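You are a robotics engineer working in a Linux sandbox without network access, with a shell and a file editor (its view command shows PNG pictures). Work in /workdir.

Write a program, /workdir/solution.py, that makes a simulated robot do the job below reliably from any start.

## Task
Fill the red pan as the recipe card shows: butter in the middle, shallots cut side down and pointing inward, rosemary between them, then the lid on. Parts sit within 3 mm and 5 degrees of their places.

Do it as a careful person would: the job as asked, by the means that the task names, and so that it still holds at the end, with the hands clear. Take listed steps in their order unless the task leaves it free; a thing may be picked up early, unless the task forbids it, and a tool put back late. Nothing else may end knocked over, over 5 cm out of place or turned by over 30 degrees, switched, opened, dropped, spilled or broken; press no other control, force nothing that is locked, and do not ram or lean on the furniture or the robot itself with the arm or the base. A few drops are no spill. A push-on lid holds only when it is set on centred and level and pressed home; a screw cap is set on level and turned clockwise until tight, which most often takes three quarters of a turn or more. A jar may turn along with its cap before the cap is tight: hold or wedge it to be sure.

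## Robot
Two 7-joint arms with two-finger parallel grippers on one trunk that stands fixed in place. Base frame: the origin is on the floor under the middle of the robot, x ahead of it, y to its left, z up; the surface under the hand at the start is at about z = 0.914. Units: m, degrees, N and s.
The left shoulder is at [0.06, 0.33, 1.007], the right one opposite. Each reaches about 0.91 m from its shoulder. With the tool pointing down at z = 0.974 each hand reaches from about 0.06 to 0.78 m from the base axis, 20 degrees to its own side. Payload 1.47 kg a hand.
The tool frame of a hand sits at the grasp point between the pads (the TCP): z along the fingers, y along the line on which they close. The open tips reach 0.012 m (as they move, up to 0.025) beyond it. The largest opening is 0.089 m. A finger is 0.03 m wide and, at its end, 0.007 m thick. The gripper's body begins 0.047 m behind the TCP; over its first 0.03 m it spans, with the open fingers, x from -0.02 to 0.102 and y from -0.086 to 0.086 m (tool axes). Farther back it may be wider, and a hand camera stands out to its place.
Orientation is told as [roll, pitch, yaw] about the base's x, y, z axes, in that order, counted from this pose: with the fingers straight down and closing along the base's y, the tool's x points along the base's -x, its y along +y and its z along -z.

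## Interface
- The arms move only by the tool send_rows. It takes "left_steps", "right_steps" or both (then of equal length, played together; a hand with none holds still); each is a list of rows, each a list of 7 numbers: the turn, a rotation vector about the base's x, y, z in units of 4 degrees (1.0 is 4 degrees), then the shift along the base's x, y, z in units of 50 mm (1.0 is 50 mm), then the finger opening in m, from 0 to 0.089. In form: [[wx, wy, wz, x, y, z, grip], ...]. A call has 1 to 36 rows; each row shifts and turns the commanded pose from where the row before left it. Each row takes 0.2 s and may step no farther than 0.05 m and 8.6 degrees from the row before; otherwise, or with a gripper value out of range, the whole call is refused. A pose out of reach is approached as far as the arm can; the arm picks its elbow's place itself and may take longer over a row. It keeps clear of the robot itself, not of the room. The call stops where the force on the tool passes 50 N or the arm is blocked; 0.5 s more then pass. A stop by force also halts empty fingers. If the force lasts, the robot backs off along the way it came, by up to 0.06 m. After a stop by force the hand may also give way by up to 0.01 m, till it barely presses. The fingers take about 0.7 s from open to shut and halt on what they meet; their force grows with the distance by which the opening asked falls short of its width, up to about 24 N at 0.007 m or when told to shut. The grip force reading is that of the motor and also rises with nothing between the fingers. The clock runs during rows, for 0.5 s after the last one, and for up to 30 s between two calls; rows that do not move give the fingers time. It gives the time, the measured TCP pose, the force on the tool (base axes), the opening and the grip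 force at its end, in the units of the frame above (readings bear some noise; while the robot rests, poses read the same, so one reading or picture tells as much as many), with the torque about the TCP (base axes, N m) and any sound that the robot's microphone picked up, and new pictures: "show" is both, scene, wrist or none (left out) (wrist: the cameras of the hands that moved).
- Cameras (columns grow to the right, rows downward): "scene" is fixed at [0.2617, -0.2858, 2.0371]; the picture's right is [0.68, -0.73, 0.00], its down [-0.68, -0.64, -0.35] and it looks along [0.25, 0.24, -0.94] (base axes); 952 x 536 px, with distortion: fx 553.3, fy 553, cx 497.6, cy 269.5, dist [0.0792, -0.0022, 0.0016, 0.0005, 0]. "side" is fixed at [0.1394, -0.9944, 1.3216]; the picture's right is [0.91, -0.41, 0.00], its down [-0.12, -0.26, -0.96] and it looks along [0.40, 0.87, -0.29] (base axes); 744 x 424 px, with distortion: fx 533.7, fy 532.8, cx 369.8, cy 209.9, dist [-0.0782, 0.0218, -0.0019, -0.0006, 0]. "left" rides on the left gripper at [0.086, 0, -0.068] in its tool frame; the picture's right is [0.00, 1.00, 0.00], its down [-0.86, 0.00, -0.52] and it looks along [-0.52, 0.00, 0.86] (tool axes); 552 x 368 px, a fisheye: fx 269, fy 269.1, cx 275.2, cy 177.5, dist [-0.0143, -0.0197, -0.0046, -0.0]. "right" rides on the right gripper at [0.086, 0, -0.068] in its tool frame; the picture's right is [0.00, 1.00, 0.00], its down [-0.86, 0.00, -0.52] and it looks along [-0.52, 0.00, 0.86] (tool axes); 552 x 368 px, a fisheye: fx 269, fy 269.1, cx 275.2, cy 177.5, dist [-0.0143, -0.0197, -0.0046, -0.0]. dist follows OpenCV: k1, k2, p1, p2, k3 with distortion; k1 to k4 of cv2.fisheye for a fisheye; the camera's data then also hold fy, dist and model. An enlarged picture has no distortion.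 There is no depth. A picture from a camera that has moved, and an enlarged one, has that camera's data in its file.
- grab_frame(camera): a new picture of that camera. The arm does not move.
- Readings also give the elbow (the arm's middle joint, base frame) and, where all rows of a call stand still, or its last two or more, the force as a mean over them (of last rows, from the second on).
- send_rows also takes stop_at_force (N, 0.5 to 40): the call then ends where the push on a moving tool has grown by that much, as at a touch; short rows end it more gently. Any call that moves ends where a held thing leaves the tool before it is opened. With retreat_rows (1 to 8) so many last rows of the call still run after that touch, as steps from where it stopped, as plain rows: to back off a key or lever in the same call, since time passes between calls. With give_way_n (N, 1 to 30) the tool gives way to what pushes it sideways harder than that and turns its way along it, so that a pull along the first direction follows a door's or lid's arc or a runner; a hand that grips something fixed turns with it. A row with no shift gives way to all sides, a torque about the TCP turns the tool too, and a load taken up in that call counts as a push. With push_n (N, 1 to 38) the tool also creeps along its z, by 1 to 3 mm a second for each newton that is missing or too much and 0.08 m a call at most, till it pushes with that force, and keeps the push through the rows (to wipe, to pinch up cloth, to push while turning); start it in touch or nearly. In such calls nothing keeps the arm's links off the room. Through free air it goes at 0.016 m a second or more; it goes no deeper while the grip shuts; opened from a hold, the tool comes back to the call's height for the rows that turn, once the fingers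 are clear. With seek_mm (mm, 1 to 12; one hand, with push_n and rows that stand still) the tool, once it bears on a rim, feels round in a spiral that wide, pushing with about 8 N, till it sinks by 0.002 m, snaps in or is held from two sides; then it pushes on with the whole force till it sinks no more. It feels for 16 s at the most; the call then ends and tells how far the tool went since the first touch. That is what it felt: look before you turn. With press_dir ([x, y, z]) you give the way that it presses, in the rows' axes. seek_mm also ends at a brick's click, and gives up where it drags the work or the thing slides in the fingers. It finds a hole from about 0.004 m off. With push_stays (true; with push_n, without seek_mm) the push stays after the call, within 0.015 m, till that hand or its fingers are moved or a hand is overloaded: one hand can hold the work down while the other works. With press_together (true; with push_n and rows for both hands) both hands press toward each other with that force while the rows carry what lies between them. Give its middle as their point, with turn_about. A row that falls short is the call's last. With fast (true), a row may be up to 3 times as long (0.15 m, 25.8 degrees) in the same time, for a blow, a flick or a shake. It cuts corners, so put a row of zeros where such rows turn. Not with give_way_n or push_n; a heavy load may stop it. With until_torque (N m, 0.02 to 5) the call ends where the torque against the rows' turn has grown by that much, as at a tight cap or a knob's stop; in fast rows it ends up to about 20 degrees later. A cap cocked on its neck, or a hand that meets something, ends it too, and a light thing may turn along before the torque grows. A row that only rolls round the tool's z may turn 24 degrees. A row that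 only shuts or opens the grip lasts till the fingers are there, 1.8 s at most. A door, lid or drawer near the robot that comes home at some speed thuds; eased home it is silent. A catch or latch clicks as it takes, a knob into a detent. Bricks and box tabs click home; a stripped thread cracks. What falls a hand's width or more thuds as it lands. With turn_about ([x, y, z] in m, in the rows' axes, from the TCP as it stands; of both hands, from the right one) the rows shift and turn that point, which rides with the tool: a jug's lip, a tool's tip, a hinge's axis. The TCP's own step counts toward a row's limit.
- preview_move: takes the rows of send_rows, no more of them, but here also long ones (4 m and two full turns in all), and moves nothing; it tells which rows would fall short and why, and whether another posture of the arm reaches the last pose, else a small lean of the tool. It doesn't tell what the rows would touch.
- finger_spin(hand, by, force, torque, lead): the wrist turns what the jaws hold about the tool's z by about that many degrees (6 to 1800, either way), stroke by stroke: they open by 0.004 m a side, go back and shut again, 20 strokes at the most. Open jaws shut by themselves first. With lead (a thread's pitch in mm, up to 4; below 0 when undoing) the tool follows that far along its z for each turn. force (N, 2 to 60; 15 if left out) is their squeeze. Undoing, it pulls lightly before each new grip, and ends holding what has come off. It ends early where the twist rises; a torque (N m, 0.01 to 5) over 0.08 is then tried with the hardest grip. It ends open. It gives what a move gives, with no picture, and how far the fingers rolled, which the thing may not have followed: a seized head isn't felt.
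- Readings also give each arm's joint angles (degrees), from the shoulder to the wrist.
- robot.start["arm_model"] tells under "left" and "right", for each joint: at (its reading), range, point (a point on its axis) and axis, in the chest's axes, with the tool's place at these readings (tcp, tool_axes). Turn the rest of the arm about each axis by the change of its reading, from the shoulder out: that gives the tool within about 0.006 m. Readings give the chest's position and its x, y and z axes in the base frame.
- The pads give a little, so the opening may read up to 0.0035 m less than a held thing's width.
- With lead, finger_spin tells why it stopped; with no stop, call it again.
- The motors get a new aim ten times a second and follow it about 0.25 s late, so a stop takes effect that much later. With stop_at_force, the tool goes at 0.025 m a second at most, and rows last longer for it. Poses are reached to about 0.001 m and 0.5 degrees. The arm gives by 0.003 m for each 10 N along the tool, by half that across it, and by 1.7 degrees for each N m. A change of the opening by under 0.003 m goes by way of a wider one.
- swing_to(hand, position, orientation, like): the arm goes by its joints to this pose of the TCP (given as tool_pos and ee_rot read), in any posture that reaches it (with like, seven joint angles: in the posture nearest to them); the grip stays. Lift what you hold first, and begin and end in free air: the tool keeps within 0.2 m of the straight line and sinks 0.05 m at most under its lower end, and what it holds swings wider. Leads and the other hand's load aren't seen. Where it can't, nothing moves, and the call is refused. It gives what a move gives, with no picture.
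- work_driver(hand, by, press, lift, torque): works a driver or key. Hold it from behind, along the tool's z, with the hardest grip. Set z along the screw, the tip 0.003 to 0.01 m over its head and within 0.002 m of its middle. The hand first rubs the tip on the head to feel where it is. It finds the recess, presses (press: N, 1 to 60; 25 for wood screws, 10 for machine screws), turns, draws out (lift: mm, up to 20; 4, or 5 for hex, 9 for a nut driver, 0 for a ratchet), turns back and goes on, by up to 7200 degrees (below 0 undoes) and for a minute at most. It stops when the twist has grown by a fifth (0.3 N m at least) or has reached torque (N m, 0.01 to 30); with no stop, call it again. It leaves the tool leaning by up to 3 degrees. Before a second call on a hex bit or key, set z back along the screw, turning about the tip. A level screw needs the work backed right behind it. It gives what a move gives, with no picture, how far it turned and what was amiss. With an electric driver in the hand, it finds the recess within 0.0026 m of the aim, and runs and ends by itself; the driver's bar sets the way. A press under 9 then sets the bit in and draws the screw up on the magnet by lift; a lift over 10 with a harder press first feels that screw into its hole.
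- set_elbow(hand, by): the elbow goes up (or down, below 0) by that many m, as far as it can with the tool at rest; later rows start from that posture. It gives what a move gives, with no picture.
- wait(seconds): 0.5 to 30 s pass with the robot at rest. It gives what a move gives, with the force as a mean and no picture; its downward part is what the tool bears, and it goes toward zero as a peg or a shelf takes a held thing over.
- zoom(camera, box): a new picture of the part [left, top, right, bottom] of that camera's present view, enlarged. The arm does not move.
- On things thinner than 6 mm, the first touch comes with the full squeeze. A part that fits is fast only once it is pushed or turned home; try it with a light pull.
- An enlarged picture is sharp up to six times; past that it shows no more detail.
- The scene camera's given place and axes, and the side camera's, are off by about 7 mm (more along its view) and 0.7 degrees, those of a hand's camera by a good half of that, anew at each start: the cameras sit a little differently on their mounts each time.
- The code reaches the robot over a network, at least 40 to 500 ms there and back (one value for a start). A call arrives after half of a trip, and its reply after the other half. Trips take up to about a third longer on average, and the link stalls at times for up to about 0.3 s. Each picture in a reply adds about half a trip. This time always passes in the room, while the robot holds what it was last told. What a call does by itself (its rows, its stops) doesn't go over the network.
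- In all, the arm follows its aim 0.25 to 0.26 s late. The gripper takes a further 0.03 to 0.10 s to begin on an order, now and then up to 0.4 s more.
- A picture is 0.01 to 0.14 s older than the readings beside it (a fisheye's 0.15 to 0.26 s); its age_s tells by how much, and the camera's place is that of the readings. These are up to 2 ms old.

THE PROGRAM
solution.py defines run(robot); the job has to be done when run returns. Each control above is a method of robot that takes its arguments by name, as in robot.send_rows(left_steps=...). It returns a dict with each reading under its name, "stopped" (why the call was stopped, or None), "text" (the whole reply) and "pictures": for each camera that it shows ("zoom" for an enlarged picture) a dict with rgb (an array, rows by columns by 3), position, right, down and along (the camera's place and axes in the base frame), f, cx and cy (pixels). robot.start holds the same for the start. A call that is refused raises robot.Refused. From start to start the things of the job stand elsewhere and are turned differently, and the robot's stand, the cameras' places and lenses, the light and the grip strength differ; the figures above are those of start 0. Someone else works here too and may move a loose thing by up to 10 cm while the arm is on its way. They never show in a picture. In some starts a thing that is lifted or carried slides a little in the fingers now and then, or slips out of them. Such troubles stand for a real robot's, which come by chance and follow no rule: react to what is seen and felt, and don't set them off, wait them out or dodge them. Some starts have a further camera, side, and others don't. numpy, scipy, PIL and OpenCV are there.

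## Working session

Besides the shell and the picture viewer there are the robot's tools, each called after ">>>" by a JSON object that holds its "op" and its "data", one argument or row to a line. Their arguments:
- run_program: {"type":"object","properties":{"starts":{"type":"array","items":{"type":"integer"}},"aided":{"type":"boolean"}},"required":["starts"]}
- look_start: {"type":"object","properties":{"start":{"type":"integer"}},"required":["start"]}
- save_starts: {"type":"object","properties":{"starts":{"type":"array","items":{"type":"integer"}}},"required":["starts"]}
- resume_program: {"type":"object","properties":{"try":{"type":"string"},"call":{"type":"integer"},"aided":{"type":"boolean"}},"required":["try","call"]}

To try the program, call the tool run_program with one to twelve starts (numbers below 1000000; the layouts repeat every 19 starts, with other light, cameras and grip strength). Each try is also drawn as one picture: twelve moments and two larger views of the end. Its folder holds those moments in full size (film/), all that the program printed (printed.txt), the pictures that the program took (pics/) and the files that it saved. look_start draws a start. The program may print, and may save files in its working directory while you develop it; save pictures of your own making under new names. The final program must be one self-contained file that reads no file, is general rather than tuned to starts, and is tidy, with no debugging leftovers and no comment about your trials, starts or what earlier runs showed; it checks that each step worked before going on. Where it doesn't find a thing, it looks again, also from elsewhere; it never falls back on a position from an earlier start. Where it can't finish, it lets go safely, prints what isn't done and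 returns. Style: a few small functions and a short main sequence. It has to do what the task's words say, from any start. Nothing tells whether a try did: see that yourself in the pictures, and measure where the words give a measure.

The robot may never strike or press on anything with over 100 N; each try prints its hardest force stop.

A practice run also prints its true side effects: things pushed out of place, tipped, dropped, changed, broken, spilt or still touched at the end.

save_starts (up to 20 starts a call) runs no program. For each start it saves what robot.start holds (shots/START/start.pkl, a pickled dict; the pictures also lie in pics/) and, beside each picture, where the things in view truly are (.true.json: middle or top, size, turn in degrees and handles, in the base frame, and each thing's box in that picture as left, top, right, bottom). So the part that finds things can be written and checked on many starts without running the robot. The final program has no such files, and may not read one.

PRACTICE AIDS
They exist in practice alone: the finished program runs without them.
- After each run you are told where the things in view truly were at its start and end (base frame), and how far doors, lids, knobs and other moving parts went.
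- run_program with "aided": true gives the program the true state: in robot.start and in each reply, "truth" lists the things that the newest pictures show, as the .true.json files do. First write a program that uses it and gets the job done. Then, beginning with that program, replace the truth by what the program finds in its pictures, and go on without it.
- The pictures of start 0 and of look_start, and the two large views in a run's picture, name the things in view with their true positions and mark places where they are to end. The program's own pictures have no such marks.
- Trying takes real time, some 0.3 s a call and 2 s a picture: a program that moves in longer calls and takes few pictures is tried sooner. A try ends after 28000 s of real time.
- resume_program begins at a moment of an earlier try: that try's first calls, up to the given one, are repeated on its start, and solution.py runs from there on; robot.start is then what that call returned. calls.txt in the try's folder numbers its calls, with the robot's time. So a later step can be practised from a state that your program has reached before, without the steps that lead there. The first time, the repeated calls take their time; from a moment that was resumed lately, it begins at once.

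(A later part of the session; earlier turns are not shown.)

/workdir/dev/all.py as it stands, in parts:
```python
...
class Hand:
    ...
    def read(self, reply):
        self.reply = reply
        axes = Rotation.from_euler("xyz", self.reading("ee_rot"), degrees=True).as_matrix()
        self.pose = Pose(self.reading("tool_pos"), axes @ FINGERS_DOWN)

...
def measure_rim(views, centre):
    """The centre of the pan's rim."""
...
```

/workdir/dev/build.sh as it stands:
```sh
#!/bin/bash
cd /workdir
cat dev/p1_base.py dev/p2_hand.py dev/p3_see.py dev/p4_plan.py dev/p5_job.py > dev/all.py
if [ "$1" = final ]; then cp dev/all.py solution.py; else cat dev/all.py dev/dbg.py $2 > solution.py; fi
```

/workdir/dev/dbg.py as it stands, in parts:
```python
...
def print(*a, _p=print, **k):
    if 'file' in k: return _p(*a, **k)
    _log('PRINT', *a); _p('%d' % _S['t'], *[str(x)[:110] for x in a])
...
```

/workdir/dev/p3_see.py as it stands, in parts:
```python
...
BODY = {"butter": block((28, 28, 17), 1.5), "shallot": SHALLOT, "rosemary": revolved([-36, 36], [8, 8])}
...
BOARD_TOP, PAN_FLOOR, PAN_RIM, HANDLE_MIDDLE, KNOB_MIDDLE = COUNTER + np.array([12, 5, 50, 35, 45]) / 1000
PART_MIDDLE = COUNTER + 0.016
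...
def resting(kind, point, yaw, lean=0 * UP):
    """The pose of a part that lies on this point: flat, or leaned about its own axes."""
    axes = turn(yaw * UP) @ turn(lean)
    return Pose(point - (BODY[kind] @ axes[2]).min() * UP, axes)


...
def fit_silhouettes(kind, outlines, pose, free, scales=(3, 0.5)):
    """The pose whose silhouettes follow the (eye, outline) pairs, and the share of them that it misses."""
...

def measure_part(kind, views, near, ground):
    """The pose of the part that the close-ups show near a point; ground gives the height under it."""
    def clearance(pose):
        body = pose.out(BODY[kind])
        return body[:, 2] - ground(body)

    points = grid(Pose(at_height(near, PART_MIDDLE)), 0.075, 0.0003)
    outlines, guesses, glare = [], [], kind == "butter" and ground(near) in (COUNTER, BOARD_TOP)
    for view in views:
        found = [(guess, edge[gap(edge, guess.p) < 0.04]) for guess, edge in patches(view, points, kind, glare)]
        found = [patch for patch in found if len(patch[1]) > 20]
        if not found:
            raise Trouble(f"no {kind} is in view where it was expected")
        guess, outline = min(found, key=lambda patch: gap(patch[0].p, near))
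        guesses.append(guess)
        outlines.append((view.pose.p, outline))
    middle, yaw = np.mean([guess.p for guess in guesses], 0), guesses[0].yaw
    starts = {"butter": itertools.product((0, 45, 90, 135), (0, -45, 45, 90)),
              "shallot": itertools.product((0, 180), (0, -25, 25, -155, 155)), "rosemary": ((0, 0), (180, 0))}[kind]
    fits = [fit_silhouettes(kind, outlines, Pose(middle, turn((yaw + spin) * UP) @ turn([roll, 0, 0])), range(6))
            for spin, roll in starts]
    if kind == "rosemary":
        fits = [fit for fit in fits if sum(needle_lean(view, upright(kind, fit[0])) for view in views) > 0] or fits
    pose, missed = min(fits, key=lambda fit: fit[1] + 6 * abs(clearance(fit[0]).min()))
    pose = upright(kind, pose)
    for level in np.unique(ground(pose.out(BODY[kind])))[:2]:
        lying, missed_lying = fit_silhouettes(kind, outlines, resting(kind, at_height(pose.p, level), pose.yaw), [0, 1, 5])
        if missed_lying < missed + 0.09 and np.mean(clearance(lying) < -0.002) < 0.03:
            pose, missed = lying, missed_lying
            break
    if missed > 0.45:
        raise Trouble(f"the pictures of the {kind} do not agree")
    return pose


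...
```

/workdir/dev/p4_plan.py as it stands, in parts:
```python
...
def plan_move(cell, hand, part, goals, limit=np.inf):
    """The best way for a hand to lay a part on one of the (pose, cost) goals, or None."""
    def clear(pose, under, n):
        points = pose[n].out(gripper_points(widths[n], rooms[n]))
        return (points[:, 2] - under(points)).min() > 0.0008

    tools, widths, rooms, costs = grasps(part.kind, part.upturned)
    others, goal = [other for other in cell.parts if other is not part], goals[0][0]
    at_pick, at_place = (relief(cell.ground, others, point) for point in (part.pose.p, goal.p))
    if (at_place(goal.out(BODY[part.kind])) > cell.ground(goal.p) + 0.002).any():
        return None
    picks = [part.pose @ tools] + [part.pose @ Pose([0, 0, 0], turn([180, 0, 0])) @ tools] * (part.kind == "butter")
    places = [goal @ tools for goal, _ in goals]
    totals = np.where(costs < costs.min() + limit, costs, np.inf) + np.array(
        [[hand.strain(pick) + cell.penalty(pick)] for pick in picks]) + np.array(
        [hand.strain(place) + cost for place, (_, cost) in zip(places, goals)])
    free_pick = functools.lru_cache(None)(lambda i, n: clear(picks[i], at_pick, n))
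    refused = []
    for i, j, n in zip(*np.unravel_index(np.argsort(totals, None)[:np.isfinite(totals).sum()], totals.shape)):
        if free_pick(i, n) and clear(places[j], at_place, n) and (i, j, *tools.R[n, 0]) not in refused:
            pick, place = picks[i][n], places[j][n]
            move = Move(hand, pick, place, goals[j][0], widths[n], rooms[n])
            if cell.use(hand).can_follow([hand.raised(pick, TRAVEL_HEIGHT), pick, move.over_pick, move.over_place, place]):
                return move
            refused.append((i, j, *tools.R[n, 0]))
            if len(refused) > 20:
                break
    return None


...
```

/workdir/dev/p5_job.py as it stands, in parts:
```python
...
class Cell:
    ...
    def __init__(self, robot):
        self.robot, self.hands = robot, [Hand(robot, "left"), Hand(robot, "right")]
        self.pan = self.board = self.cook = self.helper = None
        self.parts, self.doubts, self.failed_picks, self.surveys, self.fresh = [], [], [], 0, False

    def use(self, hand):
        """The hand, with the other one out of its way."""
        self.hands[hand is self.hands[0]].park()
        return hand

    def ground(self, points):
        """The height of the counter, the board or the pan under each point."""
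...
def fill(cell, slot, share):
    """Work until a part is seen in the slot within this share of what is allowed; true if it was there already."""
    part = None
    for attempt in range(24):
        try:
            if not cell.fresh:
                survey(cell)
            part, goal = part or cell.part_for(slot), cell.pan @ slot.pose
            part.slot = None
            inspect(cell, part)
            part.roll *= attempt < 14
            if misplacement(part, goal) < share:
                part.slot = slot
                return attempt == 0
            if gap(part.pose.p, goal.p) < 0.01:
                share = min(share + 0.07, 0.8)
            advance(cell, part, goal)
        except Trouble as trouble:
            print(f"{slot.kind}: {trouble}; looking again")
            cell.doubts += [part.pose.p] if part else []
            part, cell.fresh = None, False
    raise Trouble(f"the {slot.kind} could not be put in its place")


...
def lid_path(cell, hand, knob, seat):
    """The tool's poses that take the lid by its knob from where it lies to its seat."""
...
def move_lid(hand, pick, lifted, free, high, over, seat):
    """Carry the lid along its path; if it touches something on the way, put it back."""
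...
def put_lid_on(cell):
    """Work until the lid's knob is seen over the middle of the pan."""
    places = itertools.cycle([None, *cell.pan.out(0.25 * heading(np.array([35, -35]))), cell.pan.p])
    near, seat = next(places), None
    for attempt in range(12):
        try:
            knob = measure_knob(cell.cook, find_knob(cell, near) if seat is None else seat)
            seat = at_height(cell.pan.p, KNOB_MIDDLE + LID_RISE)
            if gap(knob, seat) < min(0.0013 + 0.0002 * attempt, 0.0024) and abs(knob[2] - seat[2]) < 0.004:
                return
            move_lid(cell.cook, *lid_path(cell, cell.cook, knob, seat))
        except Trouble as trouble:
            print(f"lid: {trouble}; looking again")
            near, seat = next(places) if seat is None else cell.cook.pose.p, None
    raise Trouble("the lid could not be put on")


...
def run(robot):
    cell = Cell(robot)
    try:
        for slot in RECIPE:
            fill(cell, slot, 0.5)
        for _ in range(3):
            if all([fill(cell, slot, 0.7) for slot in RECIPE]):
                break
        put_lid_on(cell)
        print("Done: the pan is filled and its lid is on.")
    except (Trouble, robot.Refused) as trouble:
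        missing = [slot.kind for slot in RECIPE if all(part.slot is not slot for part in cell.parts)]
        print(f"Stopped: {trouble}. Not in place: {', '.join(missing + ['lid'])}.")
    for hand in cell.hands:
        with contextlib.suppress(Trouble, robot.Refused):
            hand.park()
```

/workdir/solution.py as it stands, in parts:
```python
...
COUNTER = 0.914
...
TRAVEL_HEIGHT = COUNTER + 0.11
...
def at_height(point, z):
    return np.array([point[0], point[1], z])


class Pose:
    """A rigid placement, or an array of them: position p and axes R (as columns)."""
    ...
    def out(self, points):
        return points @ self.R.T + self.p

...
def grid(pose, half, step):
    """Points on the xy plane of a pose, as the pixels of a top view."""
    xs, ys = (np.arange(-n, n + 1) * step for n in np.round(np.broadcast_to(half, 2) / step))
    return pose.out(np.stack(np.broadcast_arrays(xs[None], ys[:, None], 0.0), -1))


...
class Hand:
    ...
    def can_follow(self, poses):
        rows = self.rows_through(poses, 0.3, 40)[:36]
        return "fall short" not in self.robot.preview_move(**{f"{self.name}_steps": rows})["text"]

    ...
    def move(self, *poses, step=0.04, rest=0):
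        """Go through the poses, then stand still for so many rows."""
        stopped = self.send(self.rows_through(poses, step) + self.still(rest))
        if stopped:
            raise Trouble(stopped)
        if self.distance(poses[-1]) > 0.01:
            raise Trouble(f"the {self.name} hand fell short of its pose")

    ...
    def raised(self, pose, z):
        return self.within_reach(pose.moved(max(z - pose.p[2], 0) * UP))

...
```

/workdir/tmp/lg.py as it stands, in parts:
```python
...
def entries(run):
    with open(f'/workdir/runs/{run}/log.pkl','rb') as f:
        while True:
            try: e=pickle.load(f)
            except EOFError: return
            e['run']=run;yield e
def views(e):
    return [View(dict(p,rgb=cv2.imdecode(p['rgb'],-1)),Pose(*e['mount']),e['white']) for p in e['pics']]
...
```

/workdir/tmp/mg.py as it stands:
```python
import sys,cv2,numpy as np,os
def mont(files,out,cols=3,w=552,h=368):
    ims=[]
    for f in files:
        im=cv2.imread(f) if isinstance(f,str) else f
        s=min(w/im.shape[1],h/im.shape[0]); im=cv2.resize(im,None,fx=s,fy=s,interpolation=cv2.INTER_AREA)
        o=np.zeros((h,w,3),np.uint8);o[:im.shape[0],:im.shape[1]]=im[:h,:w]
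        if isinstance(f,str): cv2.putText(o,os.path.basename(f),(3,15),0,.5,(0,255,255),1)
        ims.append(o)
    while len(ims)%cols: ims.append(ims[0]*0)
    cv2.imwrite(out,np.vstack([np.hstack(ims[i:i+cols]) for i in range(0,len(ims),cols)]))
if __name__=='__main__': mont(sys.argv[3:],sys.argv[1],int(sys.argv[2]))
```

```bash
cd /workdir && echo "pan moved msgs:"; grep -l "the pan has moved" runs/*/log.txt; echo; echo "trouble counts in 011/015/016:"; cat runs/011_*/log.txt runs/015_*/log.txt runs/016_*/log.txt | grep PRINT | sed -E 's/^ *[0-9.]+ #[0-9]+ PRINT //' | grep -v '^cpu' | cut -c1-90 | sort | uniq -c | sort -rn; ls runs/016_* -d; ls runs/020_start3; bash dev/build.sh final; awk 'length>120{print FILENAME": "FNR": "length}' dev/p*.py; python -m pyflakes solution.py 2>&1 | head -3
```

```text
pan moved msgs:

trouble counts in 011/015/016:
     29 rosemary: no free rosemary is in view; looking again
     24 Done: the pan is filled and its lid is on.
     13 butter: no butter is in view where it was expected; looking again
      4 shallot: the fingers shut on nothing; looking again
      4 shallot: stopped in row 11 (right hand): the held thing left the tool; the commanded pose 
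      3 shallot: stopped in row 3 (left hand): the held thing left the tool; the commanded pose is
      2 shallot: stopped in row 8 (right hand): the held thing left the tool; the commanded pose i
      2 shallot: stopped in row 8 (left hand): the held thing left the tool; the commanded pose is
      2 shallot: stopped in row 15 (left hand): the held thing left the tool; the commanded pose i
      2 rosemary: the pictures of the rosemary do not agree; looking again
      2 rosemary: the fingers shut on nothing; looking again
      2 butter: the fingers shut on nothing; looking again
      1 shallot: the shallot slipped from the fingers; looking again
      1 shallot: the fingers met something on their way down; looking again
      1 shallot: stopped in row 9 (left hand): the held thing left the tool; the commanded pose is
      1 shallot: stopped in row 27 (left hand): the held thing left the tool; the commanded pose i
      1 shallot: stopped in row 23 (left hand): the held thing left the tool; the commanded pose i
      1 shallot: stopped in row 15 (right hand): the held thing left the tool; the commanded pose 
      1 shallot: stopped in row 13 (right hand): the held thing left the tool; the commanded pose 
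      1 shallot: stopped in row 12 (right hand): the held thing left the tool; the commanded pose 
      1 shallot: stopped in row 12 (left hand): the held thing left the tool; the commanded pose i
      1 shallot: stopped in row 10 (left hand): the held thing left the tool; the commanded pose i
      1 rosemary: stopped in row 9 (left hand): the held thing left the tool; the commanded pose i
      1 lid: the fingers shut on nothing; looking again
      1 lid: stopped in row 13 (right hand): the held thing left the tool; the commanded pose is n
      1 butter: stopped in row 17 (right hand): the held thing left the tool; the commanded pose i
      1 Stopped: the butter could not be put in its place. Not in place: butter, shallot, shallot,
runs/016_start23
runs/016_start35
runs/016_start70
runs/016_start73
calls.txt
film
film.png
log.pkl
log.txt
pics
printed.txt
solution.py
dev/p3_see.py: 186: 123
dev/p4_plan.py: 106: 123
python3.13: No module named pyflakes
```

```bash
cd /workdir && python - <<'E'
import ast,collections
src=open('dev/all.py').read(); t=ast.parse(src)
names=collections.Counter()
for n in ast.walk(t):
    if isinstance(n,ast.Name) and isinstance(n.ctx,ast.Load): names[n.id]+=1
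    if isinstance(n,ast.Attribute) and isinstance(n.ctx,ast.Load): names[n.attr]+=1
for n in ast.walk(t):
    if isinstance(n,(ast.FunctionDef,ast.ClassDef)):
        if not names[n.name] and not n.name.startswith('__'): print('unused',n.name)
        if isinstance(n,ast.FunctionDef) and n.end_lineno-n.lineno>24: print('long',n.name,n.end_lineno-n.lineno+1)
    if isinstance(n,ast.Name) and isinstance(n.ctx,ast.Store) and not names[n.id]: print('unused var',n.id,n.lineno)
    if isinstance(n,ast.Attribute) and isinstance(n.ctx,ast.Store) and not names[n.attr]: print('unused attr',n.attr,n.lineno)
E
```

```text
long measure_part 33
long plan_move 28
unused run
unused var _ 1214
unused var _ 330
unused var _ 1278
unused var _ 132
unused var _ 190
unused var _ 190
unused var _ 623
unused var _ 851
unused var _ 224
unused var _ 224
unused var _ 854
```

```bash
cd /workdir && cat tmp/lg.py | head -50; cat > tmp/r1.py <<'E'
import sys; sys.path.insert(0,'tmp'); sys.path.insert(0,'dev')
from lg import *
import glob
for d in sorted(glob.glob('runs/020_*')+glob.glob('runs/019_*')+glob.glob('runs/015_*')):
    es=[e for e in entries(d)]
    for e in es[-1:]:
        vs=views(e)[:2]
        pan=np.array(e['pan'][0])
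        try:
            c=measure_rim(vs,pan); print(d,e['tag'],e.get('kind'),np.round((c-pan)[:2]*1000,1))
        except Trouble as t: print(d,e['tag'],e.get('kind'),t)
E
OMP_NUM_THREADS=1 python tmp/r1.py
```

```text
exec(open('/workdir/dev/all.py').read())
import pickle,sys,time,glob,os
sys.path.insert(0,'/workdir/tmp')
from mg import mont
def entries(run):
    with open(f'/workdir/runs/{run}/log.pkl','rb') as f:
        while True:
            try: e=pickle.load(f)
            except EOFError: return
            e['run']=run;yield e
def views(e):
    return [View(dict(p,rgb=cv2.imdecode(p['rgb'],-1)),Pose(*e['mount']),e['white']) for p in e['pics']]
def cell_of(e):
    c=Cell.__new__(Cell);c.pan=Pose(*e['pan']);c.board=Pose(*e['board']);return c
def truth(e,kind,p):
    ts=[t for t in e['truth'] if kind in t['name']]
    return min(ts,key=lambda t:np.linalg.norm(np.array(t['centre'])-p)) if ts else None
def raw(v): return v.picture['rgb'][:,:,::-1].copy()
def sheet(ims,n,name='tmp/a.png',size=None):
    if size: ims=[cv2.resize(i,size,interpolation=cv2.INTER_AREA) for i in ims]
    while len(ims)%n: ims.append(ims[0]*0)
    cv2.imwrite('/workdir/'+name,np.vstack([np.hstack(ims[i:i+n]) for i in range(0,len(ims),n)]))Traceback (most recent call last):
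  File "/workdir/tmp/r1.py", line 5, in <module>
    es=[e for e in entries(d)]
                   ~~~~~~~^^^
  File "/workdir/tmp/lg.py", line 6, in entries
    with open(f'/workdir/runs/{run}/log.pkl','rb') as f:
         ~~~~^^^^^^^^^^^^^^^^^^^^^^^^^^^^^^^^^^^^^
FileNotFoundError: [Errno 2] No such file or directory: '/workdir/runs/runs/015_start50/log.pkl'
```

```bash
cd /workdir && sed -i 's/entries(d)/entries(os.path.basename(d))/' tmp/r1.py && OMP_NUM_THREADS=1 python tmp/r1.py
```

```text
runs/015_start50 look knob the pan's rim is not in view
runs/015_start51 look knob the pan's rim is not in view
runs/015_start52 sweep None [-0.   0.1]
runs/015_start53 look knob the pan's rim is not in view
runs/015_start54 look knob the pan's rim is not in view
runs/015_start55 look knob the pan's rim is not in view
runs/015_start56 look knob the pan's rim is not in view
runs/015_start59 look knob the pan's rim is not in view
runs/015_start64 look knob the pan's rim is not in view
runs/015_start68 look knob the pan's rim is not in view
runs/019_start0 look knob the pan's rim is not in view
runs/019_start1 look knob the pan's rim is not in view
runs/019_start11 look knob the pan's rim is not in view
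runs/019_start2 look knob the pan's rim is not in view
runs/019_start26 look knob the pan's rim is not in view
runs/019_start3 look knob the pan's rim is not in view
runs/019_start7 look knob the pan's rim is not in view
runs/020_start26 look knob the pan's rim is not in view
runs/020_start3 look knob the pan's rim is not in view
runs/020_start45 look knob the pan's rim is not in view
runs/020_start7 look knob the pan's rim is not in view
```

```bash
cd /workdir && cp -r dev dev_bak_0810 && python - <<'E'
def sub(p,a,b):
    s=open(p).read(); assert s.count(a)==1,(p,a,s.count(a)); open(p,'w').write(s.replace(a,b))
p='dev/p3_see.py'
sub(p,'''def measure_part(kind, views, near, ground):
    """The pose of the part that the close-ups show near a point; ground gives the height under it."""
    def clearance(pose):
        body = pose.out(BODY[kind])
        return body[:, 2] - ground(body)

    points = grid(Pose(at_height(near, PART_MIDDLE)), 0.075, 0.0003)
    outlines, guesses, glare = [], [], kind == "butter" and ground(near) in (COUNTER, BOARD_TOP)
    for view in views:
''','''def outlines_near(kind, views, near, glare):
    """The (eye, outline) pair of the patch nearest to a point in each view, and their middle and yaw."""
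    points = grid(Pose(at_height(near, PART_MIDDLE)), 0.075, 0.0003)
    outlines, guesses = [], []
    for view in views:
''')
sub(p,'''    middle, yaw = np.mean([guess.p for guess in guesses], 0), guesses[0].yaw
''','''    return outlines, np.mean([guess.p for guess in guesses], 0), guesses[0].yaw


def measure_part(kind, views, near, ground):
    """The pose of the part that the close-ups show near a point; ground gives the height under it."""
    def clearance(pose):
        body = pose.out(BODY[kind])
        return body[:, 2] - ground(body)

    glare = kind == "butter" and ground(near) in (COUNTER, BOARD_TOP)
    outlines, middle, yaw = outlines_near(kind, views, near, glare)
''')
sub(p,'''        lying, missed_lying = fit_silhouettes(kind, outlines, resting(kind, at_height(pose.p, level), pose.yaw), [0, 1, 5])
''','''        flat = resting(kind, at_height(pose.p, level), pose.yaw)
        lying, missed_lying = fit_silhouettes(kind, outlines, flat, [0, 1, 5])
''')
p='dev/p4_plan.py'
sub(p,'''            if cell.use(hand).can_follow([hand.raised(pick, TRAVEL_HEIGHT), pick, move.over_pick, move.over_place, place]):
''','''            path = [hand.raised(pick, TRAVEL_HEIGHT), pick, move.over_pick, move.over_place, place]
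            if cell.use(hand).can_follow(path):
''')
p='dev/p5_job.py'
sub(p,'''        self.pan = self.board = self.cook = self.helper = None
''','''        self.setbacks = (Trouble, robot.Refused, ValueError, cv2.error)
        self.pan = self.board = self.cook = self.helper = None
''')
sub(p,'''        except Trouble as trouble:
            print(f"{slot.kind}: {trouble}; looking again")''','''        except cell.setbacks as trouble:
            print(f"{slot.kind}: {trouble}; looking again")''')
sub(p,'''        except Trouble as trouble:
            print(f"lid: {trouble}; looking again")''','''        except cell.setbacks as trouble:
            print(f"lid: {trouble}; looking again")''')
sub(p,'''            move_lid(cell.cook, *lid_path(cell, cell.cook, knob, seat))
''','''            move_lid(cell.cook, *lid_path(cell, cell.cook, knob, seat))
            if attempt % 4 == 3:
                near, seat = seat, None
''')
sub(p,'''    """Work until the lid's knob is seen over the middle of the pan."""''','''    """Work until the lid's knob is seen over the middle of the pan; every fourth time, measure the pan anew."""''')
sub(p,"    except (Trouble, robot.Refused) as trouble:","    except Trouble as trouble:")
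sub(p,"contextlib.suppress(Trouble, robot.Refused)","contextlib.suppress(*cell.setbacks)")
E
bash dev/build.sh final; awk 'length>120{print FILENAME": "FNR": "length}' dev/p*.py; sed -n '/^def fill/,/^# ----/p;/^def put_lid_on/,$p' solution.py
```

```text
def fill(cell, slot, share):
    """Work until a part is seen in the slot within this share of what is allowed; true if it was there already."""
    part = None
    for attempt in range(24):
        try:
            if not cell.fresh:
                survey(cell)
            part, goal = part or cell.part_for(slot), cell.pan @ slot.pose
            part.slot = None
            inspect(cell, part)
            part.roll *= attempt < 14
            if misplacement(part, goal) < share:
                part.slot = slot
                return attempt == 0
            if gap(part.pose.p, goal.p) < 0.01:
                share = min(share + 0.07, 0.8)
            advance(cell, part, goal)
        except cell.setbacks as trouble:
            print(f"{slot.kind}: {trouble}; looking again")
            cell.doubts += [part.pose.p] if part else []
            part, cell.fresh = None, False
    raise Trouble(f"the {slot.kind} could not be put in its place")


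# --------------------------------------------------------------------- lid
def put_lid_on(cell):
    """Work until the lid's knob is seen over the middle of the pan; every fourth time, measure the pan anew."""
    places = itertools.cycle([None, *cell.pan.out(0.25 * heading(np.array([35, -35]))), cell.pan.p])
    near, seat = next(places), None
    for attempt in range(12):
        try:
            knob = measure_knob(cell.cook, find_knob(cell, near) if seat is None else seat)
            seat = at_height(cell.pan.p, KNOB_MIDDLE + LID_RISE)
            if gap(knob, seat) < min(0.0013 + 0.0002 * attempt, 0.0024) and abs(knob[2] - seat[2]) < 0.004:
                return
            move_lid(cell.cook, *lid_path(cell, cell.cook, knob, seat))
            if attempt % 4 == 3:
                near, seat = seat, None
        except cell.setbacks as trouble:
            print(f"lid: {trouble}; looking again")
            near, seat = next(places) if seat is None else cell.cook.pose.p, None
    raise Trouble("the lid could not be put on")


# --------------------------------------------------------------------- job

def run(robot):
    cell = Cell(robot)
    try:
        for slot in RECIPE:
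            fill(cell, slot, 0.5)
        for _ in range(3):
            if all([fill(cell, slot, 0.7) for slot in RECIPE]):
                break
        put_lid_on(cell)
        print("Done: the pan is filled and its lid is on.")
    except Trouble as trouble:
        missing = [slot.kind for slot in RECIPE if all(part.slot is not slot for part in cell.parts)]
        print(f"Stopped: {trouble}. Not in place: {', '.join(missing + ['lid'])}.")
    for hand in cell.hands:
        with contextlib.suppress(*cell.setbacks):
            hand.park()
```

>>> {"op": "run_program", "data": {
  "starts": [100,101,102,103,104,105,106,107,108,109,110,111],
  "aided": false
}}

```text
start 100: the program ran to its end; ended at 1496 s after 686 calls; force stops 0; side effects: none; picture: runs/021_start100/film.png
truly, at the start (base frame, m): red enamel pan middle [0.568, -0.285, 0.939], turned -125.0 degrees; butter pat middle [0.446, 0.04, 0.934], turned -33.0 degrees; shallot half middle [0.609, -0.016, 0.935], turned -5.0 degrees; shallot half middle [0.407, 0.117, 0.923], turned 136.0 degrees; shallot half middle [0.632, 0.1, 0.935], turned 53.0 degrees; shallot half middle [0.763, 0.093, 0.923], turned -88.0 degrees; shallot half middle [0.522, 0.09, 0.935], turned -150.0 degrees; rosemary sprig middle [0.494, 0.208, 0.922], turned 122.0 degrees; rosemary sprig middle [0.57, 0.205, 0.922], turned -160.0 degrees; glass pan lid middle [0.553, -0.51, 0.94], turned -93.0 degrees; bamboo board middle [0.58, 0.06, 0.92], turned -90.0 degrees
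truly, at the end (base frame, m): red enamel pan middle [0.568, -0.285, 0.939], turned -125.0 degrees; butter pat middle [0.611, -0.225, 0.927], turned -35.0 degrees; shallot half middle [0.668, -0.193, 0.928], turned -150.0 degrees; shallot half middle [0.629, -0.289, 0.928], turned 107.0 degrees; shallot half middle [0.62, -0.159, 0.928], turned -100.0 degrees; shallot half middle [0.571, -0.279, 0.928], turned 56.0 degrees; shallot half middle [0.543, -0.229, 0.928], turned 4.0 degrees; rosemary sprig middle [0.567, -0.178, 0.927], turned 132.0 degrees; rosemary sprig middle [0.669, -0.25, 0.927], turned -22.0 degrees; glass pan lid middle [0.609, -0.225, 0.983], turned -62.0 degrees
shallot: stopped in row 7 (right hand): the held thing left the tool; the commanded pose is now the measured one; looking again
shallot: stopped in row 7 (left hand): the held thing left the tool; the commanded pose is now the measured one; looking again
shallot: stopped in row 16 (left hand): the held thing left the tool; the commanded pose is now the measured one; looking again
Done: the pan is filled and its lid is on.

start 101: the program ran to its end; ended at 1262 s after 658 calls; force stops 0; side effects: none; picture: runs/021_start101/film.png
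truly, at the start (base frame, m): red enamel pan middle [0.467, -0.139, 0.939], turned -121.0 degrees; butter pat middle [0.357, 0.162, 0.934], turned 67.0 degrees; shallot half middle [0.447, 0.13, 0.935], turned -16.0 degrees; shallot half middle [0.638, 0.16, 0.93], turned -126.0 degrees; shallot half middle [0.39, 0.364, 0.923], turned -26.0 degrees; shallot half middle [0.683, 0.233, 0.923], turned 23.0 degrees; shallot half middle [0.48, 0.364, 0.923], turned 173.0 degrees; rosemary sprig middle [0.317, 0.222, 0.928], turned -167.0 degrees; rosemary sprig middle [0.543, 0.164, 0.934], turned 166.0 degrees; glass pan lid middle [0.499, -0.391, 0.94], turned -94.0 degrees; bamboo board middle [0.48, 0.21, 0.92], turned -90.0 degrees
truly, at the end (base frame, m): red enamel pan middle [0.467, -0.139, 0.939], turned -121.0 degrees; butter pat middle [0.504, -0.078, 0.927], turned 60.0 degrees; shallot half middle [0.559, -0.04, 0.928], turned -146.0 degrees; shallot half middle [0.51, -0.01, 0.928], turned -95.0 degrees; shallot half middle [0.469, -0.133, 0.928], turned 59.0 degrees; shallot half middle [0.527, -0.139, 0.928], turned 111.0 degrees; shallot half middle [0.438, -0.086, 0.928], turned 9.0 degrees; rosemary sprig middle [0.458, -0.032, 0.927], turned 137.0 degrees; rosemary sprig middle [0.565, -0.097, 0.927], turned -18.0 degrees; glass pan lid middle [0.503, -0.077, 0.983], turned -57.0 degrees; bamboo board middle [0.48, 0.21, 0.92], turned -90.0 degrees
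shallot: the pan's rim is not clearly in view; looking again
Done: the pan is filled and its lid is on.

start 102: the program ran to its end; ended at 1400 s after 667 calls; force stops 0; side effects: none; picture: runs/021_start102/film.png
truly, at the start (base frame, m): red enamel pan middle [0.745, -0.234, 0.939], turned -79.0 degrees; butter pat middle [0.527, 0.156, 0.934], turned -112.0 degrees; shallot half middle [0.46, 0.195, 0.935], turned 139.0 degrees; shallot half middle [0.583, 0.123, 0.935], turned 41.0 degrees; shallot half middle [0.516, 0.275, 0.923], turned -68.0 degrees; shallot half middle [0.304, 0.058, 0.923], turned -116.0 degrees; shallot half middle [0.664, 0.151, 0.923], turned 33.0 degrees; rosemary sprig middle [0.422, 0.159, 0.932], turned 159.0 degrees; rosemary sprig middle [0.415, -0.068, 0.922], turned 135.0 degrees; glass pan lid middle [0.892, -0.405, 0.94], turned -32.0 degrees; bamboo board middle [0.502, 0.067, 0.92], turned -43.0 degrees
truly, at the end (base frame, m): red enamel pan middle [0.745, -0.234, 0.939], turned -79.0 degrees; butter pat middle [0.731, -0.164, 0.927], turned -170.0 degrees; shallot half middle [0.789, -0.195, 0.928], turned 151.0 degrees; shallot half middle [0.692, -0.109, 0.928], turned -53.0 degrees; shallot half middle [0.743, -0.228, 0.928], turned 100.0 degrees; shallot half middle [0.686, -0.215, 0.928], turned 50.0 degrees; shallot half middle [0.749, -0.098, 0.928], turned -105.0 degrees; rosemary sprig middle [0.668, -0.16, 0.927], turned 178.0 degrees; rosemary sprig middle [0.79, -0.138, 0.927], turned 23.0 degrees; glass pan lid middle [0.732, -0.164, 0.983], turned -14.0 degrees
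butter: the fingers shut on nothing; looking again
Done: the pan is filled and its lid is on.

start 103: the program ran to its end; ended at 1273 s after 688 calls; force stops 0; side effects: none; picture: runs/021_start103/film.png
truly, at the start (base frame, m): red enamel pan middle [0.418, -0.234, 0.939], turned -125.0 degrees; butter pat middle [0.27, 0.184, 0.928], turned -166.0 degrees; shallot half middle [0.516, 0.264, 0.923], turned 2.0 degrees; shallot half middle [0.275, 0.107, 0.929], turned -91.0 degrees; shallot half middle [0.449, 0.135, 0.935], turned -112.0 degrees; shallot half middle [0.606, 0.135, 0.923], turned 94.0 degrees; shallot half middle [0.628, 0.058, 0.923], turned 39.0 degrees; rosemary sprig middle [0.396, 0.252, 0.926], turned 59.0 degrees; rosemary sprig middle [0.333, 0.127, 0.934], turned -82.0 degrees; glass pan lid middle [0.422, -0.431, 0.94], turned -95.0 degrees; bamboo board middle [0.43, 0.11, 0.92], turned -90.0 degrees
truly, at the end (base frame, m): red enamel pan middle [0.418, -0.234, 0.939], turned -125.0 degrees; butter pat middle [0.459, -0.177, 0.927], turned 145.0 degrees; shallot half middle [0.422, -0.23, 0.928], turned 55.0 degrees; shallot half middle [0.393, -0.18, 0.928], turned 4.0 degrees; shallot half middle [0.471, -0.111, 0.928], turned -99.0 degrees; shallot half middle [0.479, -0.24, 0.928], turned 106.0 degrees; shallot half middle [0.518, -0.144, 0.928], turned -150.0 degrees; rosemary sprig middle [0.416, -0.128, 0.927], turned 132.0 degrees; rosemary sprig middle [0.519, -0.2, 0.927], turned -22.0 degrees; glass pan lid middle [0.459, -0.176, 0.983], turned -59.0 degrees; recipe card middle [0.699, -0.425, 1.047], turned -90.0 degrees; bamboo board middle [0.429, 0.11, 0.92], turned -90.0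 degrees
butter: the fingers shut on nothing; looking again
shallot: the pan's rim is not clearly in view; looking again
Done: the pan is filled and its lid is on.

start 104: the program ran to its end; ended at 1057 s after 536 calls; force stops 0; side effects: none; picture: runs/021_start104/film.png
truly, at the start (base frame, m): red enamel pan middle [0.518, -0.234, 0.939], turned -125.0 degrees; butter pat middle [0.428, 0.242, 0.928], turned -78.0 degrees; shallot half middle [0.639, 0.144, 0.935], turned 93.0 degrees; shallot half middle [0.518, 0.262, 0.923], turned -18.0 degrees; shallot half middle [0.399, 0.123, 0.935], turned -15.0 degrees; shallot half middle [0.58, 0.051, 0.935], turned 100.0 degrees; shallot half middle [0.497, 0.174, 0.935], turned -30.0 degrees; rosemary sprig middle [0.619, 0.243, 0.929], turned -98.0 degrees; rosemary sprig middle [0.654, 0.047, 0.934], turned 143.0 degrees; glass pan lid middle [0.477, -0.458, 0.94], turned -89.0 degrees; bamboo board middle [0.53, 0.11, 0.92], turned -90.0 degrees
truly, at the end (base frame, m): red enamel pan middle [0.518, -0.234, 0.939], turned -125.0 degrees; butter pat middle [0.561, -0.175, 0.927], turned 145.0 degrees; shallot half middle [0.571, -0.11, 0.928], turned -100.0 degrees; shallot half middle [0.523, -0.229, 0.928], turned 55.0 degrees; shallot half middle [0.578, -0.24, 0.928], turned 107.0 degrees; shallot half middle [0.618, -0.143, 0.928], turned -151.0 degrees; shallot half middle [0.493, -0.179, 0.928], turned 4.0 degrees; rosemary sprig middle [0.517, -0.129, 0.927], turned 132.0 degrees; rosemary sprig middle [0.62, -0.199, 0.927], turned -22.0 degrees; glass pan lid middle [0.559, -0.176, 0.983], turned -55.0 degrees
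shallot: the fingers shut on nothing; looking again
Done: the pan is filled and its lid is on.

start 105: the program ran to its end; ended at 1095 s after 564 calls; force stops 0; side effects: none; picture: runs/021_start105/film.png
truly, at the start (base frame, m): red enamel pan middle [0.468, -0.184, 0.939], turned -125.0 degrees; butter pat middle [0.296, 0.114, 0.922], turned 95.0 degrees; shallot half middle [0.608, 0.322, 0.931], turned -51.0 degrees; shallot half middle [0.537, 0.162, 0.935], turned -32.0 degrees; shallot half middle [0.364, 0.327, 0.935], turned 42.0 degrees; shallot half middle [0.641, 0.209, 0.929], turned -89.0 degrees; shallot half middle [0.469, 0.327, 0.932], turned -48.0 degrees; rosemary sprig middle [0.368, 0.166, 0.934], turned -12.0 degrees; rosemary sprig middle [0.419, 0.218, 0.934], turned 3.0 degrees; glass pan lid middle [0.442, -0.381, 0.94], turned -85.0 degrees; bamboo board middle [0.483, 0.202, 0.92], turned -94.0 degrees
truly, at the end (base frame, m): red enamel pan middle [0.468, -0.184, 0.939], turned -125.0 degrees; butter pat middle [0.51, -0.126, 0.927], turned 55.0 degrees; shallot half middle [0.529, -0.189, 0.928], turned 106.0 degrees; shallot half middle [0.568, -0.093, 0.928], turned -150.0 degrees; shallot half middle [0.444, -0.129, 0.928], turned 4.0 degrees; shallot half middle [0.472, -0.179, 0.928], turned 55.0 degrees; shallot half middle [0.522, -0.059, 0.928], turned -100.0 degrees; rosemary sprig middle [0.569, -0.15, 0.927], turned -22.0 degrees; rosemary sprig middle [0.467, -0.077, 0.927], turned 132.0 degrees; glass pan lid middle [0.511, -0.125, 0.983], turned -55.0 degrees; bamboo board middle [0.483, 0.202, 0.92], turned -94.0 degrees
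truly, parts that move: island cupboard left door turns from 0 (shut) to 95 (open) degrees: 0 at the start, 0 to 0 on the way, 0 at the end
shallot: stopped in row 8 (right hand): the held thing left the tool; the commanded pose is now the measured one; looking again
shallot: stopped in row 10 (right hand): the held thing left the tool; the commanded pose is now the measured one; looking again
Done: the pan is filled and its lid is on.

start 106: the program ran to its end; ended at 1147 s after 661 calls; force stops 0; side effects: none; picture: runs/021_start106/film.png
truly, at the start (base frame, m): red enamel pan middle [0.468, -0.184, 0.939], turned -125.0 degrees; butter pat middle [0.415, 0.297, 0.929], turned 176.0 degrees; shallot half middle [0.353, 0.103, 0.935], turned 21.0 degrees; shallot half middle [0.505, 0.144, 0.935], turned -133.0 degrees; shallot half middle [0.619, 0.236, 0.93], turned 60.0 degrees; shallot half middle [0.569, 0.317, 0.923], turned -34.0 degrees; shallot half middle [0.635, 0.123, 0.923], turned -126.0 degrees; rosemary sprig middle [0.3, 0.193, 0.922], turned -105.0 degrees; rosemary sprig middle [0.427, 0.227, 0.934], turned -8.0 degrees; glass pan lid middle [0.469, -0.441, 0.94], turned -89.0 degrees; bamboo board middle [0.465, 0.17, 0.92], turned -90.0 degrees
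truly, at the end (base frame, m): red enamel pan middle [0.468, -0.184, 0.939], turned -125.0 degrees; butter pat middle [0.51, -0.124, 0.927], turned -125.0 degrees; shallot half middle [0.528, -0.188, 0.928], turned 107.0 degrees; shallot half middle [0.52, -0.06, 0.928], turned -98.0 degrees; shallot half middle [0.444, -0.13, 0.928], turned 4.0 degrees; shallot half middle [0.472, -0.178, 0.928], turned 55.0 degrees; shallot half middle [0.568, -0.092, 0.928], turned -151.0 degrees; rosemary sprig middle [0.467, -0.078, 0.927], turned 132.0 degrees; rosemary sprig middle [0.569, -0.15, 0.927], turned -22.0 degrees; glass pan lid middle [0.51, -0.126, 0.983], turned -49.0 degrees; bamboo board middle [0.465, 0.17, 0.92], turned -90.0 degrees
Done: the pan is filled and its lid is on.

start 107: the program ran to its end; ended at 1726 s after 844 calls; force stops 0; side effects: none; picture: runs/021_start107/film.png
truly, at the start (base frame, m): red enamel pan middle [0.568, -0.185, 0.939], turned -125.0 degrees; butter pat middle [0.473, 0.136, 0.934], turned 109.0 degrees; shallot half middle [0.66, 0.191, 0.935], turned -89.0 degrees; shallot half middle [0.746, 0.174, 0.923], turned -96.0 degrees; shallot half middle [0.718, 0.292, 0.931], turned -84.0 degrees; shallot half middle [0.627, 0.094, 0.935], turned 86.0 degrees; shallot half middle [0.417, 0.188, 0.923], turned -101.0 degrees; rosemary sprig middle [0.624, 0.305, 0.922], turned -8.0 degrees; rosemary sprig middle [0.509, 0.291, 0.922], turned -17.0 degrees; glass pan lid middle [0.553, -0.418, 0.94], turned -88.0 degrees; bamboo board middle [0.58, 0.16, 0.92], turned -90.0 degrees
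truly, at the end (base frame, m): red enamel pan middle [0.568, -0.185, 0.939], turned -125.0 degrees; butter pat middle [0.609, -0.127, 0.927], turned 145.0 degrees; shallot half middle [0.62, -0.059, 0.928], turned -100.0 degrees; shallot half middle [0.572, -0.18, 0.928], turned 55.0 degrees; shallot half middle [0.545, -0.129, 0.928], turned 3.0 degrees; shallot half middle [0.668, -0.092, 0.928], turned -150.0 degrees; shallot half middle [0.628, -0.188, 0.928], turned 107.0 degrees; rosemary sprig middle [0.669, -0.149, 0.927], turned -22.0 degrees; rosemary sprig middle [0.567, -0.077, 0.927], turned 132.0 degrees; glass pan lid middle [0.608, -0.126, 0.983], turned -58.0 degrees
shallot: stopped in row 3 (left hand): the held thing left the tool; the commanded pose is now the measured one; looking again
rosemary: the fingers shut on nothing; looking again
Done: the pan is filled and its lid is on.

start 108: the program ran to its end; ended at 1361 s after 693 calls; force stops 0; side effects: none; picture: runs/021_start108/film.png
truly, at the start (base frame, m): red enamel pan middle [0.52, -0.242, 0.939], turned -123.0 degrees; butter pat middle [0.591, 0.135, 0.934], turned -138.0 degrees; shallot half middle [0.402, 0.238, 0.932], turned 97.0 degrees; shallot half middle [0.479, 0.177, 0.935], turned 22.0 degrees; shallot half middle [0.693, 0.086, 0.923], turned -88.0 degrees; shallot half middle [0.645, 0.194, 0.935], turned 1.0 degrees; shallot half middle [0.559, 0.263, 0.923], turned -153.0 degrees; rosemary sprig middle [0.56, 0.051, 0.934], turned -84.0 degrees; rosemary sprig middle [0.357, 0.136, 0.922], turned -56.0 degrees; glass pan lid middle [0.525, -0.474, 0.94], turned -86.0 degrees; bamboo board middle [0.53, 0.11, 0.92], turned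 -90.0 degrees
truly, at the end (base frame, m): red enamel pan middle [0.52, -0.242, 0.939], turned -123.0 degrees; butter pat middle [0.56, -0.181, 0.927], turned -123.0 degrees; shallot half middle [0.493, -0.187, 0.928], turned 6.0 degrees; shallot half middle [0.57, -0.115, 0.928], turned -96.0 degrees; shallot half middle [0.618, -0.148, 0.928], turned -148.0 degrees; shallot half middle [0.58, -0.244, 0.928], turned 108.0 degrees; shallot half middle [0.524, -0.238, 0.928], turned 57.0 degrees; rosemary sprig middle [0.621, -0.204, 0.927], turned -20.0 degrees; rosemary sprig middle [0.516, -0.135, 0.927], turned 134.0 degrees; glass pan lid middle [0.56, -0.181, 0.983], turned -52.0 degrees
Done: the pan is filled and its lid is on.

start 109: the program ran to its end; ended at 1394 s after 692 calls; force stops 0; side effects: none; picture: runs/021_start109/film.png
truly, at the start (base frame, m): red enamel pan middle [0.464, -0.242, 0.939], turned -123.0 degrees; butter pat middle [0.325, 0.22, 0.932], turned 52.0 degrees; shallot half middle [0.628, 0.279, 0.923], turned 89.0 degrees; shallot half middle [0.545, 0.287, 0.928], turned 122.0 degrees; shallot half middle [0.564, 0.203, 0.935], turned 13.0 degrees; shallot half middle [0.439, 0.111, 0.935], turned 32.0 degrees; shallot half middle [0.317, 0.083, 0.93], turned -149.0 degrees; rosemary sprig middle [0.404, 0.283, 0.922], turned -32.0 degrees; rosemary sprig middle [0.587, 0.13, 0.934], turned 171.0 degrees; glass pan lid middle [0.505, -0.49, 0.94], turned -93.0 degrees; bamboo board middle [0.476, 0.143, 0.92], turned -87.0 degrees
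truly, at the end (base frame, m): red enamel pan middle [0.464, -0.242, 0.939], turned -123.0 degrees; butter pat middle [0.505, -0.18, 0.927], turned -33.0 degrees; shallot half middle [0.468, -0.236, 0.928], turned 58.0 degrees; shallot half middle [0.436, -0.187, 0.928], turned 6.0 degrees; shallot half middle [0.525, -0.245, 0.928], turned 109.0 degrees; shallot half middle [0.561, -0.145, 0.928], turned -148.0 degrees; shallot half middle [0.512, -0.115, 0.928], turned -97.0 degrees; rosemary sprig middle [0.46, -0.135, 0.927], turned 134.0 degrees; rosemary sprig middle [0.564, -0.203, 0.927], turned -20.0 degrees; glass pan lid middle [0.503, -0.181, 0.983], turned -55.0 degrees; bamboo board middle [0.476, 0.143, 0.92], turned -87.0 degrees
Done: the pan is filled and its lid is on.

start 110: the program ran to its end; ended at 1228 s after 655 calls; force stops 0; side effects: none; picture: runs/021_start110/film.png
truly, at the start (base frame, m): red enamel pan middle [0.568, -0.185, 0.939], turned -125.0 degrees; butter pat middle [0.411, 0.16, 0.922], turned 115.0 degrees; shallot half middle [0.668, 0.245, 0.935], turned 35.0 degrees; shallot half middle [0.76, 0.276, 0.923], turned -42.0 degrees; shallot half middle [0.528, 0.304, 0.923], turned 163.0 degrees; shallot half middle [0.431, 0.097, 0.931], turned 101.0 degrees; shallot half middle [0.532, 0.095, 0.935], turned -159.0 degrees; rosemary sprig middle [0.737, 0.129, 0.929], turned -165.0 degrees; rosemary sprig middle [0.626, 0.126, 0.934], turned -150.0 degrees; glass pan lid middle [0.603, -0.387, 0.94], turned -92.0 degrees; bamboo board middle [0.58, 0.16, 0.92], turned -90.0 degrees
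truly, at the end (base frame, m): red enamel pan middle [0.568, -0.185, 0.939], turned -125.0 degrees; butter pat middle [0.61, -0.125, 0.927], turned 145.0 degrees; shallot half middle [0.628, -0.189, 0.928], turned 107.0 degrees; shallot half middle [0.571, -0.179, 0.928], turned 55.0 degrees; shallot half middle [0.542, -0.13, 0.928], turned 4.0 degrees; shallot half middle [0.62, -0.06, 0.928], turned -99.0 degrees; shallot half middle [0.668, -0.094, 0.928], turned -150.0 degrees; rosemary sprig middle [0.567, -0.078, 0.927], turned 132.0 degrees; rosemary sprig middle [0.669, -0.15, 0.927], turned -22.0 degrees; glass pan lid middle [0.611, -0.125, 0.983], turned -65.0 degrees
shallot: the fingers shut on nothing; looking again
shallot: stopped in row 13 (left hand): the held thing left the tool; the commanded pose is now the measured one; looking again
Done: the pan is filled and its lid is on.

start 111: the program ran to its end; ended at 1213 s after 586 calls; force stops 0; side effects: none; picture: runs/021_start111/film.png
truly, at the start (base frame, m): red enamel pan middle [0.425, -0.191, 0.939], turned -121.0 degrees; butter pat middle [0.417, 0.083, 0.934], turned -51.0 degrees; shallot half middle [0.566, 0.296, 0.923], turned -161.0 degrees; shallot half middle [0.489, 0.309, 0.923], turned -107.0 degrees; shallot half middle [0.424, 0.169, 0.935], turned -81.0 degrees; shallot half middle [0.398, 0.243, 0.935], turned 130.0 degrees; shallot half middle [0.592, 0.156, 0.93], turned -176.0 degrees; rosemary sprig middle [0.24, 0.092, 0.922], turned -92.0 degrees; rosemary sprig middle [0.324, 0.072, 0.934], turned 7.0 degrees; glass pan lid middle [0.45, -0.442, 0.94], turned -97.0 degrees; bamboo board middle [0.43, 0.16, 0.92], turned -90.0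 degrees
truly, at the end (base frame, m): red enamel pan middle [0.425, -0.191, 0.939], turned -121.0 degrees; butter pat middle [0.462, -0.129, 0.927], turned -30.0 degrees; shallot half middle [0.427, -0.186, 0.928], turned 60.0 degrees; shallot half middle [0.396, -0.138, 0.928], turned 8.0 degrees; shallot half middle [0.467, -0.063, 0.928], turned -95.0 degrees; shallot half middle [0.484, -0.192, 0.928], turned 111.0 degrees; shallot half middle [0.516, -0.092, 0.928], turned -146.0 degrees; rosemary sprig middle [0.416, -0.086, 0.927], turned 137.0 degrees; rosemary sprig middle [0.523, -0.147, 0.927], turned -18.0 degrees; glass pan lid middle [0.462, -0.129, 0.983], turned -54.0 degrees; bamboo board middle [0.43, 0.16, 0.92], turned -90.0 degrees; recipe card middle [0.707, -0.364, 1.047], turned -92.0 degrees
truly, parts that move: island cupboard left door turns from 0 (shut) to 95 (open) degrees: 0 at the start, 0 to 0 on the way, 0 at the end
shallot: the fingers shut on nothing; looking again
Done: the pan is filled and its lid is on.
```

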